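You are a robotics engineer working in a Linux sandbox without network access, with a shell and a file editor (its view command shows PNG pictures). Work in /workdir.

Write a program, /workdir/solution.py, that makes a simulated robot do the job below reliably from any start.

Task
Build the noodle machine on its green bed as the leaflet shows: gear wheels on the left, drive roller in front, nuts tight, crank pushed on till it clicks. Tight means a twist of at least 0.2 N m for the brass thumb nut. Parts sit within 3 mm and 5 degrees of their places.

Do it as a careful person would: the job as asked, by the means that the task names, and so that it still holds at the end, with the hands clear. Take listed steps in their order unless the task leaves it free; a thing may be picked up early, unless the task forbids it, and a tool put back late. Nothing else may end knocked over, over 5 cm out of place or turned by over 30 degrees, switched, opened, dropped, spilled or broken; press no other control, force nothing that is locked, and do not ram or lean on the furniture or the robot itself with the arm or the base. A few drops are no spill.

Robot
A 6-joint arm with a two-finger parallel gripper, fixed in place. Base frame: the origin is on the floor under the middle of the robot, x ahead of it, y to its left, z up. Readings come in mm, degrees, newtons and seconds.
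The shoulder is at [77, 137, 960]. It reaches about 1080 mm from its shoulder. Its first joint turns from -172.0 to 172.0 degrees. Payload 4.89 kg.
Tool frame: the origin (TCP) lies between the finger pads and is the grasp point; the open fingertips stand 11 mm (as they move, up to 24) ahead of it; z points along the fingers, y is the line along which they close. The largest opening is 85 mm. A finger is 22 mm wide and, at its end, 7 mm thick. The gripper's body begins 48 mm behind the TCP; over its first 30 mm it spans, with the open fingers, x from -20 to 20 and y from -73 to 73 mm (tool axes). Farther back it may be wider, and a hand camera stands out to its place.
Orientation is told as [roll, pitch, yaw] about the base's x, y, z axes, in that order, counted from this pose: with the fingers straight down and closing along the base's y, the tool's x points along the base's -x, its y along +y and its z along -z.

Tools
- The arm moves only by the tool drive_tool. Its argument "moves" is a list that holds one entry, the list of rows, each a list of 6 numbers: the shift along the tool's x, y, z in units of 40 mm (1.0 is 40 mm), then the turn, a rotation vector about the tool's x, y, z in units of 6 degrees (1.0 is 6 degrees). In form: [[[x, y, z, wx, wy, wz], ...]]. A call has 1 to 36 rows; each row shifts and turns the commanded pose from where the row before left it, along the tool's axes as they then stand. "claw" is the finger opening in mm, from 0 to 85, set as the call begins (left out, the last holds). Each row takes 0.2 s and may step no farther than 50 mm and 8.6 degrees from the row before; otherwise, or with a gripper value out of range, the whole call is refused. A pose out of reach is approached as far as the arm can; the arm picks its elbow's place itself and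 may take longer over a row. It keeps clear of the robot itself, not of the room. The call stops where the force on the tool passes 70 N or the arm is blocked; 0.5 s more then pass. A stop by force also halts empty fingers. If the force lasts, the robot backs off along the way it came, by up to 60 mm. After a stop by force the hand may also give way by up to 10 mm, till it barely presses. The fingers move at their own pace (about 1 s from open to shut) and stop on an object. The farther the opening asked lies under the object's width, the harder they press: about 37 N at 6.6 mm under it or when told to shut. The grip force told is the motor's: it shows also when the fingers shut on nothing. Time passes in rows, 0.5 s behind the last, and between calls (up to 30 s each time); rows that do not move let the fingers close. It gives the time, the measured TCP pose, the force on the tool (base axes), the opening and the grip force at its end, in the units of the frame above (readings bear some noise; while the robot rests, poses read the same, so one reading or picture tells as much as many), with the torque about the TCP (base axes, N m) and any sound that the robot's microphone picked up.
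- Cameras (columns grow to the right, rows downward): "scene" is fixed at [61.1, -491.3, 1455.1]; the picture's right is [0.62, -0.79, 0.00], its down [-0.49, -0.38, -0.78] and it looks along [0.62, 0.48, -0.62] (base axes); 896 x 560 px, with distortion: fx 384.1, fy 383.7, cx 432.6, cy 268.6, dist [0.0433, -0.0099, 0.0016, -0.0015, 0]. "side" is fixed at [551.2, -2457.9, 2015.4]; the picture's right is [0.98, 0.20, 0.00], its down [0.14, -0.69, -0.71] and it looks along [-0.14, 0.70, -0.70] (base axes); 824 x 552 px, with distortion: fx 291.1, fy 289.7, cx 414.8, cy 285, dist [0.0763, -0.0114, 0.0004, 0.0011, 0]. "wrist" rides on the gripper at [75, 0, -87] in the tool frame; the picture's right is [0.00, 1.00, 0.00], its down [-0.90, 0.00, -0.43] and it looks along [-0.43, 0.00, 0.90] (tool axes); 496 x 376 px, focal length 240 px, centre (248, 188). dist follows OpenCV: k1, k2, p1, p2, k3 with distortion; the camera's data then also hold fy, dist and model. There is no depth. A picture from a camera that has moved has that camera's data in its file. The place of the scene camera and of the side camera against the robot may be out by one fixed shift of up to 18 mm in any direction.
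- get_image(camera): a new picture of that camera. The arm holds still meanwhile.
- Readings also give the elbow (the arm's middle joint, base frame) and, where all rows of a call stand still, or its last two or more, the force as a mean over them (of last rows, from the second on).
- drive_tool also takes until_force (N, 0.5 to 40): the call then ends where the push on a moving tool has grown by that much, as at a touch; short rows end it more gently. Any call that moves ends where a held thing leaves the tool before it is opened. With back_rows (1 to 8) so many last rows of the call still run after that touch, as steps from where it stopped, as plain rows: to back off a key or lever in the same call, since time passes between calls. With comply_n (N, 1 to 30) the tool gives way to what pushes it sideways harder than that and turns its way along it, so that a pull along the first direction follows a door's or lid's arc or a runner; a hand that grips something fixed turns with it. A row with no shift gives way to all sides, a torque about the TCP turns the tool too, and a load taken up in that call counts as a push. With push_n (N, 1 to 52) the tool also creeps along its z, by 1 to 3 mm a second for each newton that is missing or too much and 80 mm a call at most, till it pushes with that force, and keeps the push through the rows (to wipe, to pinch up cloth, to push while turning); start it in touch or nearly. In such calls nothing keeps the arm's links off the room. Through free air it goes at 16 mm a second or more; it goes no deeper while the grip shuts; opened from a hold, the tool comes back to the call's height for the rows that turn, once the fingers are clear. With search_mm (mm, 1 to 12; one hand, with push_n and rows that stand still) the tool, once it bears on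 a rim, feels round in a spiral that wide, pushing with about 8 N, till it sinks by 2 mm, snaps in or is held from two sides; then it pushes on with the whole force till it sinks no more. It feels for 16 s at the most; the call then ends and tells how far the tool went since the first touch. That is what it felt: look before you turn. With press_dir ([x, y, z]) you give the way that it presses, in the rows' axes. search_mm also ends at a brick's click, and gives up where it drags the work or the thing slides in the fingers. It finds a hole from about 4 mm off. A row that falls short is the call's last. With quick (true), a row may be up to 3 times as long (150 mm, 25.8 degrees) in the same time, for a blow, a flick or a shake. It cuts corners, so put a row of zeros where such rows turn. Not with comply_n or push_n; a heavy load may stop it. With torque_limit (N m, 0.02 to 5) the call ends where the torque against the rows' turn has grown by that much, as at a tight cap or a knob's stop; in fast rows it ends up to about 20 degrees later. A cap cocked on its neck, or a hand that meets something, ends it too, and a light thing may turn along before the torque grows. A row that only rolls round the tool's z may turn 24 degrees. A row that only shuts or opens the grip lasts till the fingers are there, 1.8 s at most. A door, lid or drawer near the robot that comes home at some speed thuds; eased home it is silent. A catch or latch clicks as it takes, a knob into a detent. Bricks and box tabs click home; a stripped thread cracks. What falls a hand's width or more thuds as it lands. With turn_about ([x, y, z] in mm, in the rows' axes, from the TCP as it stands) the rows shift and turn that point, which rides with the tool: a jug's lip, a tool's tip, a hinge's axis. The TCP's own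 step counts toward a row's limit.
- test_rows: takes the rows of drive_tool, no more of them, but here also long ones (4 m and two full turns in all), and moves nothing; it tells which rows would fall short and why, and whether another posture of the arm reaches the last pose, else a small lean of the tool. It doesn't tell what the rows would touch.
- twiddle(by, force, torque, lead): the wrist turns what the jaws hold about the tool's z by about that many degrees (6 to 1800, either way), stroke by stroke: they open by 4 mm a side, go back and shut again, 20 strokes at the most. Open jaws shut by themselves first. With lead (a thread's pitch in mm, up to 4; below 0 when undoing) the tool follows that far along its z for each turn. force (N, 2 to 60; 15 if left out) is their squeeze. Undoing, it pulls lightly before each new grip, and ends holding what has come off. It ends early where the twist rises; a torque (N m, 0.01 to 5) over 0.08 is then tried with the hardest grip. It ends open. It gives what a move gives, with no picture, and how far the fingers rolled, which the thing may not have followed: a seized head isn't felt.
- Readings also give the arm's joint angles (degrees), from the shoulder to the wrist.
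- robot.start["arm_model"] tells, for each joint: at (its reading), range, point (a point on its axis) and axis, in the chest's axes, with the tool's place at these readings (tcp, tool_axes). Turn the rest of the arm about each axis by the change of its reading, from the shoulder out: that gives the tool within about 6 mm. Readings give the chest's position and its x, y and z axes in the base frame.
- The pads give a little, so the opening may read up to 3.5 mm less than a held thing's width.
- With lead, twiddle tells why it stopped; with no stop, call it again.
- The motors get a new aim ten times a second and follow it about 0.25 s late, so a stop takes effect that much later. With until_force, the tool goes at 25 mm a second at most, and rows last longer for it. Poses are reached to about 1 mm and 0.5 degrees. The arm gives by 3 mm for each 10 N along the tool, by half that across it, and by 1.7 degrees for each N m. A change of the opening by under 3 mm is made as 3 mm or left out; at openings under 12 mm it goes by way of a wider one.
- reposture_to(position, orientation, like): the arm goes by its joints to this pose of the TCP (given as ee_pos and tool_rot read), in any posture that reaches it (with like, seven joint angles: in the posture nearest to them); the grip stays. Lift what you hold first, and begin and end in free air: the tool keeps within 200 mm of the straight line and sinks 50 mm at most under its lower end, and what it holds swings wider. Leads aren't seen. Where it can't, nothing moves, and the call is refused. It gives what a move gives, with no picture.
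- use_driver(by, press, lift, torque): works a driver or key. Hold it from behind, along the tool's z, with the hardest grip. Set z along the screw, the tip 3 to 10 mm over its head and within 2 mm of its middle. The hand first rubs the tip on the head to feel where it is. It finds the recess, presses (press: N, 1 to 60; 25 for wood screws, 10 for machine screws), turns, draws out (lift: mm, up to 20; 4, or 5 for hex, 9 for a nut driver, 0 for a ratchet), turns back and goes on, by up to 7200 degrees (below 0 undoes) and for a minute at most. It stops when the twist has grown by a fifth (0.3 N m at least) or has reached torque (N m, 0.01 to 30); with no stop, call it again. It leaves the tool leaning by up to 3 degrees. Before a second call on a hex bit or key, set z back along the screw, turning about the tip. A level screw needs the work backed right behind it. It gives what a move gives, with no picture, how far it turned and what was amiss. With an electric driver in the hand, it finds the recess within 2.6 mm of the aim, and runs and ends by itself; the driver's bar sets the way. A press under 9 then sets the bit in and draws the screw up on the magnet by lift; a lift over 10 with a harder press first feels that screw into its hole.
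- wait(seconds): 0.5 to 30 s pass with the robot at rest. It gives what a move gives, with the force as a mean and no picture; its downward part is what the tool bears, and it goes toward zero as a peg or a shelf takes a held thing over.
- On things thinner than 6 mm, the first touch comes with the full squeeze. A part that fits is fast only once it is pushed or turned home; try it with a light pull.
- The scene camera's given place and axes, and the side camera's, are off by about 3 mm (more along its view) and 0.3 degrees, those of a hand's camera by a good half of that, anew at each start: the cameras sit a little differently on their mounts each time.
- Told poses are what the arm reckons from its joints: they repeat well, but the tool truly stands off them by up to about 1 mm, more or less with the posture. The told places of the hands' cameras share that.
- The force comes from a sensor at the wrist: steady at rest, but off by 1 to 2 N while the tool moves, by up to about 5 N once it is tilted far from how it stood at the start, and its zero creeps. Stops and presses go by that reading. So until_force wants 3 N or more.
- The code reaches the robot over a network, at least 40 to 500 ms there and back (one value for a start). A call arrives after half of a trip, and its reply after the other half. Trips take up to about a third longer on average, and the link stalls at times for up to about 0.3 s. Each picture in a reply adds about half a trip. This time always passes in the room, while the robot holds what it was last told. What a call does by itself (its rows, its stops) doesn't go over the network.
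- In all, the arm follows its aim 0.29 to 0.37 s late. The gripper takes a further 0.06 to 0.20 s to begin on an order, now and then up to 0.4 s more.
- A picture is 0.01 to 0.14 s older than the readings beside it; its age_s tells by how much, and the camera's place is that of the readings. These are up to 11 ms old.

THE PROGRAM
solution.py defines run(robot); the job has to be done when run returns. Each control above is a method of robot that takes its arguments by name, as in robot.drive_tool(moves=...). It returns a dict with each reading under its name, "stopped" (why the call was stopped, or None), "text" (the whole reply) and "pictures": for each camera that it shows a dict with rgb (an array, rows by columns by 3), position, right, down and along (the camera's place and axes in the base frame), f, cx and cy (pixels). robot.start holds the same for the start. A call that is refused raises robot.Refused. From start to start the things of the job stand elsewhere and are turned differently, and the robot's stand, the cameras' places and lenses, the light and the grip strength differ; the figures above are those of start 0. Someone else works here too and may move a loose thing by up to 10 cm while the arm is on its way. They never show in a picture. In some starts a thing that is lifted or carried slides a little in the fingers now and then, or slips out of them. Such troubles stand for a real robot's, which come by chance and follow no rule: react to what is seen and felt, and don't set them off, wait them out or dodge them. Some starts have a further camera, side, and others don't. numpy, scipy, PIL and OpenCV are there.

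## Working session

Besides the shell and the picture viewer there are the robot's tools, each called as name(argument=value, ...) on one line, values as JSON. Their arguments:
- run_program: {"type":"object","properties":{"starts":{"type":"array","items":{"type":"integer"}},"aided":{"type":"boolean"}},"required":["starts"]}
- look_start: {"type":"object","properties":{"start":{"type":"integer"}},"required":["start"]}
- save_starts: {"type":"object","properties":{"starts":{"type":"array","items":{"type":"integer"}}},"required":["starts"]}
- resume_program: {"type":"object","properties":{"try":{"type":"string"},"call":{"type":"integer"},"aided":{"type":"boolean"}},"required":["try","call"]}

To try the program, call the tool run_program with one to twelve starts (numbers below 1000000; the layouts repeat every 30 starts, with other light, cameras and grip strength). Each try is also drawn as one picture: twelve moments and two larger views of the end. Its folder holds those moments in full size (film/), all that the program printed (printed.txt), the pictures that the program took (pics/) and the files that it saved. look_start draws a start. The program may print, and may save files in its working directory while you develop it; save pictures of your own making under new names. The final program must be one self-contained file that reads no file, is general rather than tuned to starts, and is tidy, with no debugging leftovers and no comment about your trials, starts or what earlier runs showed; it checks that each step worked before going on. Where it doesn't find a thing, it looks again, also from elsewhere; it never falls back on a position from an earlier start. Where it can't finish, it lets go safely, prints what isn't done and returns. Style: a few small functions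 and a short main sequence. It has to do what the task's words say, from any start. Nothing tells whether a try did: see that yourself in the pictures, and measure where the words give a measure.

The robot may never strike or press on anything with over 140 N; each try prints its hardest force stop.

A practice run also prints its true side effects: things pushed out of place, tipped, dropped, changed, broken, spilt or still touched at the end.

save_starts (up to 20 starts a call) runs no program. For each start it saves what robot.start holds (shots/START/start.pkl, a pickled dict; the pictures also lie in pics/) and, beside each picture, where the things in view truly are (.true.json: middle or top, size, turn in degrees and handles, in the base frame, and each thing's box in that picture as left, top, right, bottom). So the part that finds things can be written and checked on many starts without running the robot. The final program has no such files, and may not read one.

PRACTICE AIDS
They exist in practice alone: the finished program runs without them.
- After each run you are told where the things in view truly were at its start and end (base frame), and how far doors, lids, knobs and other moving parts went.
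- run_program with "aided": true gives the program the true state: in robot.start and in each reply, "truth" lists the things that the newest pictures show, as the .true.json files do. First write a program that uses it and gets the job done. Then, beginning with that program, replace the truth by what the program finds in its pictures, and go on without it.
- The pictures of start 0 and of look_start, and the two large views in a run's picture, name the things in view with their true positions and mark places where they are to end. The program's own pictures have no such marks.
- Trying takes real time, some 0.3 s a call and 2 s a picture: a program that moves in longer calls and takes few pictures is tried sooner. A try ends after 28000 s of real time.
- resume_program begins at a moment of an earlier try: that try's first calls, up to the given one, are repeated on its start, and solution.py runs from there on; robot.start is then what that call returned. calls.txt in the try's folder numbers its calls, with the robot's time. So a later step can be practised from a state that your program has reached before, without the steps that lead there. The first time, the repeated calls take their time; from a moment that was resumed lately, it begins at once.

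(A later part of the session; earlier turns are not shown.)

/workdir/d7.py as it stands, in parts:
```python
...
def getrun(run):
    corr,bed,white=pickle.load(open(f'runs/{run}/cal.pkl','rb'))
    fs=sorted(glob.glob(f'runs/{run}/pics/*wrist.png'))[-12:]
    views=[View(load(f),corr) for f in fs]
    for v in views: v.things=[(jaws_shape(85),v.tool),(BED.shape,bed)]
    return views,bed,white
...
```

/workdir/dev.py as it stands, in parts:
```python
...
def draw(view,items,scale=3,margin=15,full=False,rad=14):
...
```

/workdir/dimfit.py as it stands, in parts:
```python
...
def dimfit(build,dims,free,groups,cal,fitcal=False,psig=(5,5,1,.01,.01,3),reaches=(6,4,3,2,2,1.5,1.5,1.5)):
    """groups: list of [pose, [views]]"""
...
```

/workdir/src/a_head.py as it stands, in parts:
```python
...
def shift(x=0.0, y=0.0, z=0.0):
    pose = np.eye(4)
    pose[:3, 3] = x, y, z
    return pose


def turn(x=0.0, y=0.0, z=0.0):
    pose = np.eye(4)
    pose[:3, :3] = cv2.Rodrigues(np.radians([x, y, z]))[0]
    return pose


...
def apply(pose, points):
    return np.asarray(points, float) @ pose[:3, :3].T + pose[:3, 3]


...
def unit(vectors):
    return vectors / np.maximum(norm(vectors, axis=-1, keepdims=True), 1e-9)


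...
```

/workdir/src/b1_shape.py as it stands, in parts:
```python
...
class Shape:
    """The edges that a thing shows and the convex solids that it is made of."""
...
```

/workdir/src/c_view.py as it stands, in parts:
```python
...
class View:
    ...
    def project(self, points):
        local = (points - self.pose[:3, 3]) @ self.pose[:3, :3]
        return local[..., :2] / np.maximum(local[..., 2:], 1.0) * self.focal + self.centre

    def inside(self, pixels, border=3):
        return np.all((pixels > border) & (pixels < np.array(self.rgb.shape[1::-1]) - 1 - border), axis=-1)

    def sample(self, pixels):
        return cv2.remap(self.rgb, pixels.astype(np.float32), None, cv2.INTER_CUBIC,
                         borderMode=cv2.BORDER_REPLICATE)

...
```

View /workdir/v/a.png

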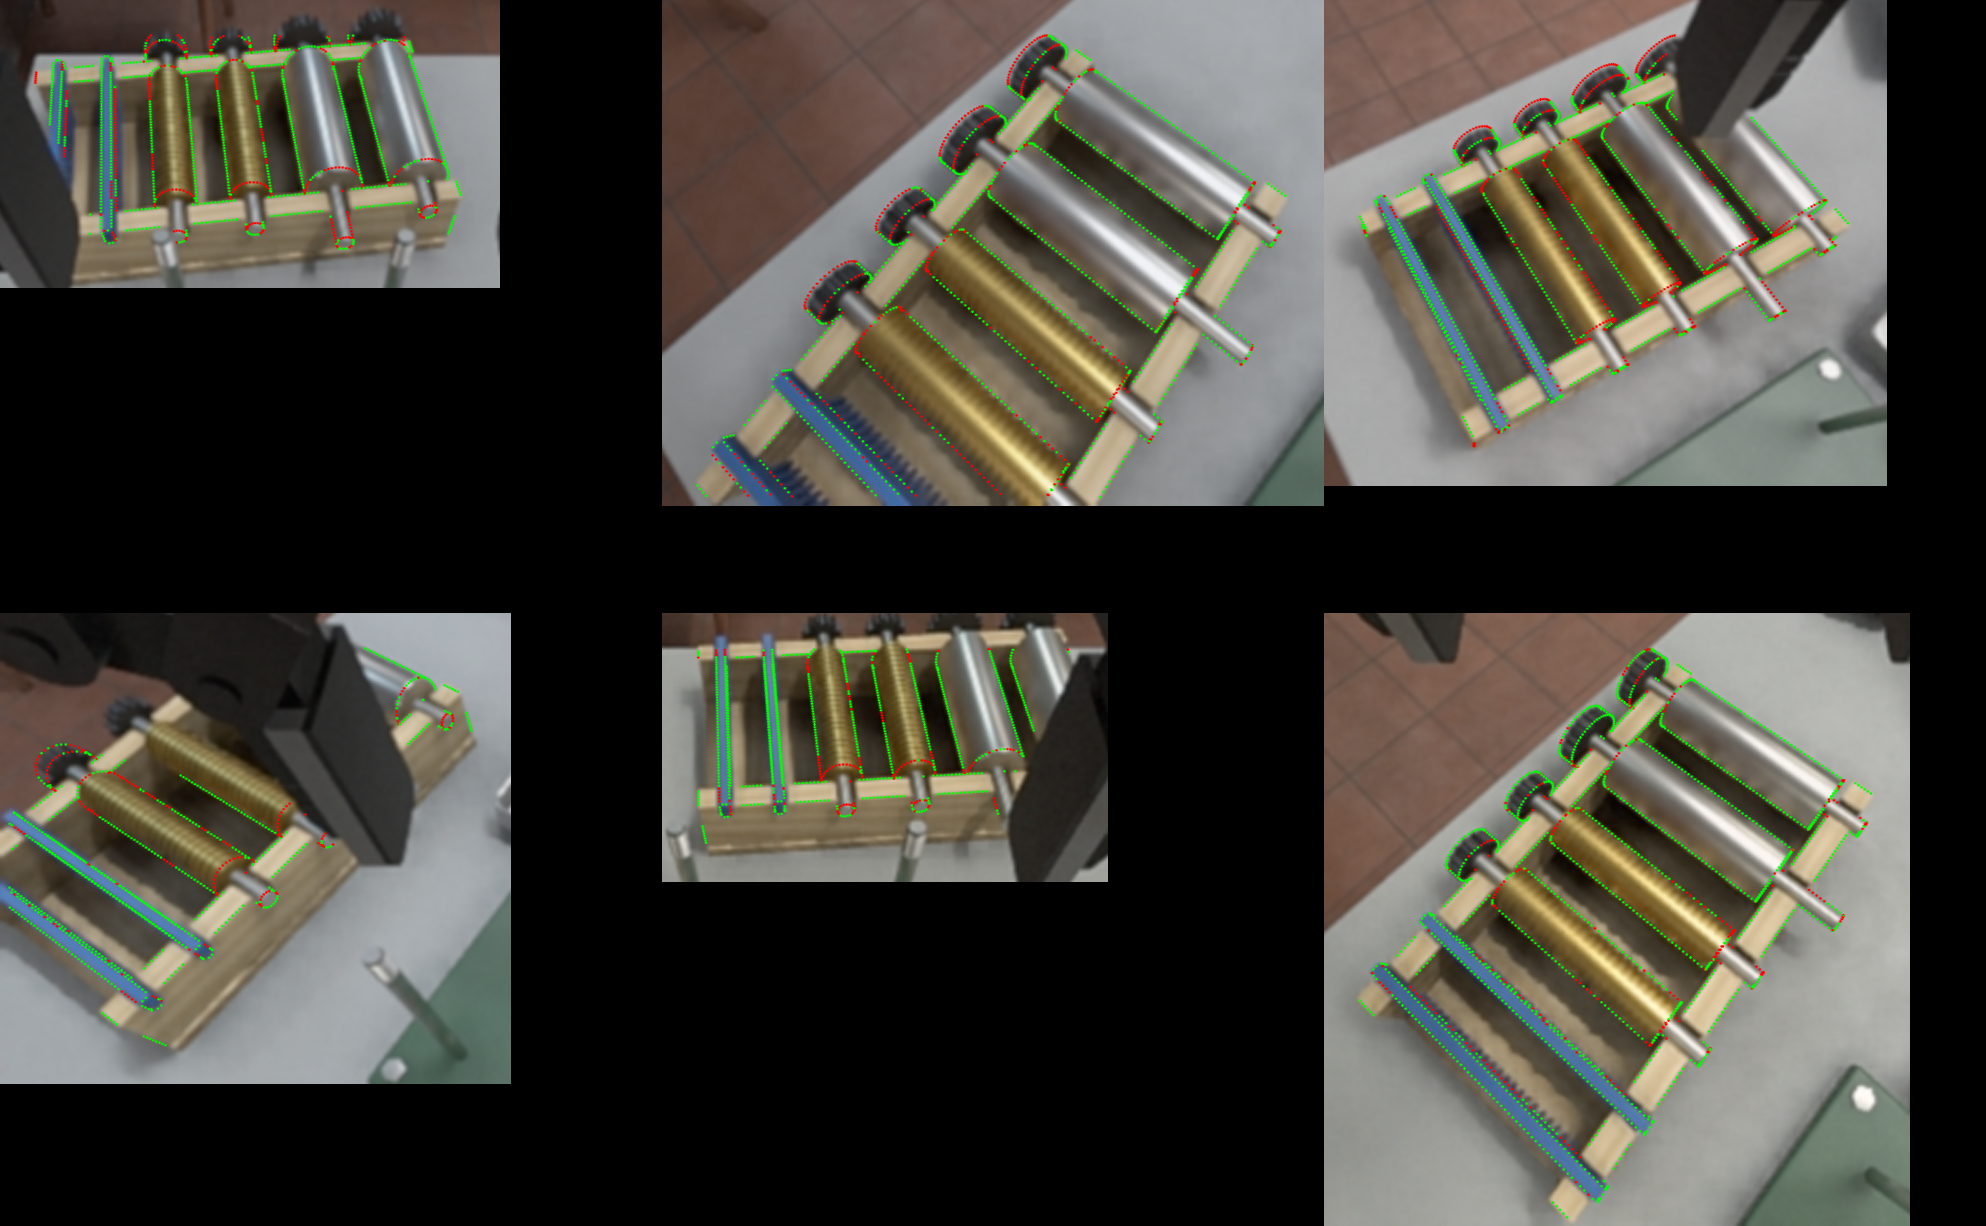

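```bash
cd /workdir; cat > d10.py <<'EOF'
from dimfit import *
ims=[]
for s in range(4):
    views,bed,white=getrun(f'008_start{s}')
    row=[]
    for vi in (0,10,11):
        v=views[vi]
        X,S=np.meshgrid(np.arange(-200,420,1.),np.arange(330,-60,-1.))
        P=np.stack([X,250+S*0.5,4+S*0.866],-1)
        im=v.sample(v.project(apply(bed,P)))*v.inside(v.project(apply(bed,P)))[...,None]
        row.append(im.clip(0,255).astype(np.uint8)[:,:,::-1])
    ims.append(np.hstack(row))
cv2.imwrite('v/a.png',cv2.resize(np.vstack(ims),None,fx=0.8,fy=0.8))
EOF
python3 d10.py
```

```text
(no output)
```

View /workdir/v/a.png

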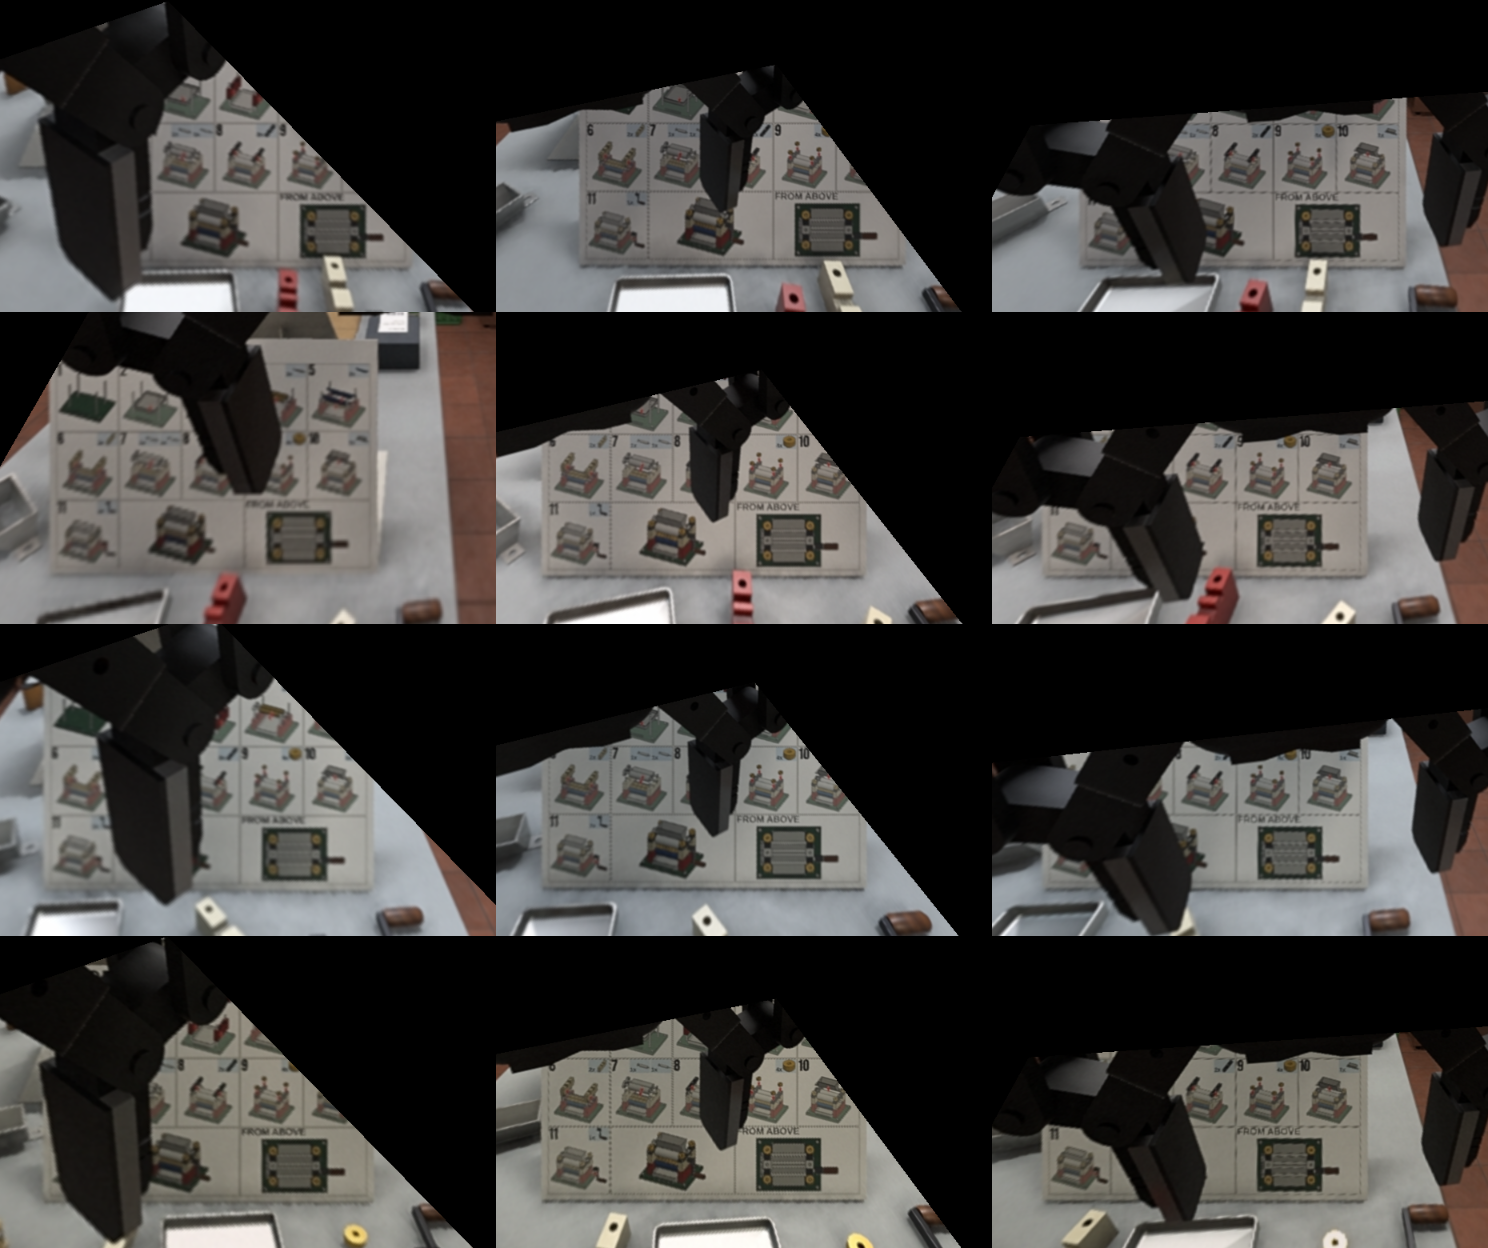

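```bash
cd /workdir; cat > d10.py <<'EOF'
from dimfit import *
def leaf(w,h,z0,lean,a,b,c,d,e,f):
    s=Shape(); F=shift(z=z0)@turn(x=90-lean)
    def L(p,q,n):
        p,q=apply(F,(*p,0)),apply(F,(*q,0)); t=np.linspace(.05,.95,n)[:,None]
        s.points=np.r_[s.points,p+t*(q-p)]; s.tangents=np.r_[s.tangents,np.tile(unit(q-p),(n,1))]
    L((-w,0),(w,0),60); L((-w,h),(w,h),60); L((-w,0),(-w,h),60); L((w,0),(w,h),60)
    L((a,c),(b,c),20);L((a,d),(b,d),20);L((a,c),(a,d),20);L((b,c),(b,d),20)
    return s
G=[]
for s in range(4):
    views,bed,white=getrun(f'008_start{s}')
    G.append([bed@shift([107,59,59,59][s],253,-12),[views[i] for i in (0,2,3,9,10,11)],bed])
out,_=dimfit(leaf,dict(w=203,h=290,z0=15,lean=30,a=66,b=148,c=14,d=80,e=0,f=0),'w h z0 lean a b c d'.split(),[g[:2] for g in G],np.zeros(6),psig=(9,9,.01,.01,.01,2),reaches=(6,6,4,3,2,2,1.5,1.5,1.5))
for g,o in zip(G,out[::6]): print((inv(g[2])@o[2])[:3,3])
cv2.imwrite('v/a.png',pad([draw(v,[(s,p)],1.2,rad=12,full=True) for v,s,p in out[6:12]],3))
EOF
python3 d10.py
```

```text
leaf inl 0.81 rms 0.18 w=201.86(0.04) h=290.00(0.96) z0=5.83(0.12) lean=29.86(0.10) a=67.44(0.07) b=150.80(0.07) c=10.94(0.08) d=79.16(0.09)
  pose [ 765.64 -394.82  739.62] -135.12 [0. 0.]
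  pose [721.04 258.32 739.89] -89.3 [-0.  0.]
  pose [ 800.34 -291.38  739.74] -135.09 [-0.  0.]
  pose [ 800.71 -361.65  739.99] -134.99 [-0. -0.]
[108.86 255.51 -12.  ]
[ 60.53 255.83 -12.  ]
[ 59.88 256.91 -12.  ]
[ 59.85 257.32 -12.  ]
```

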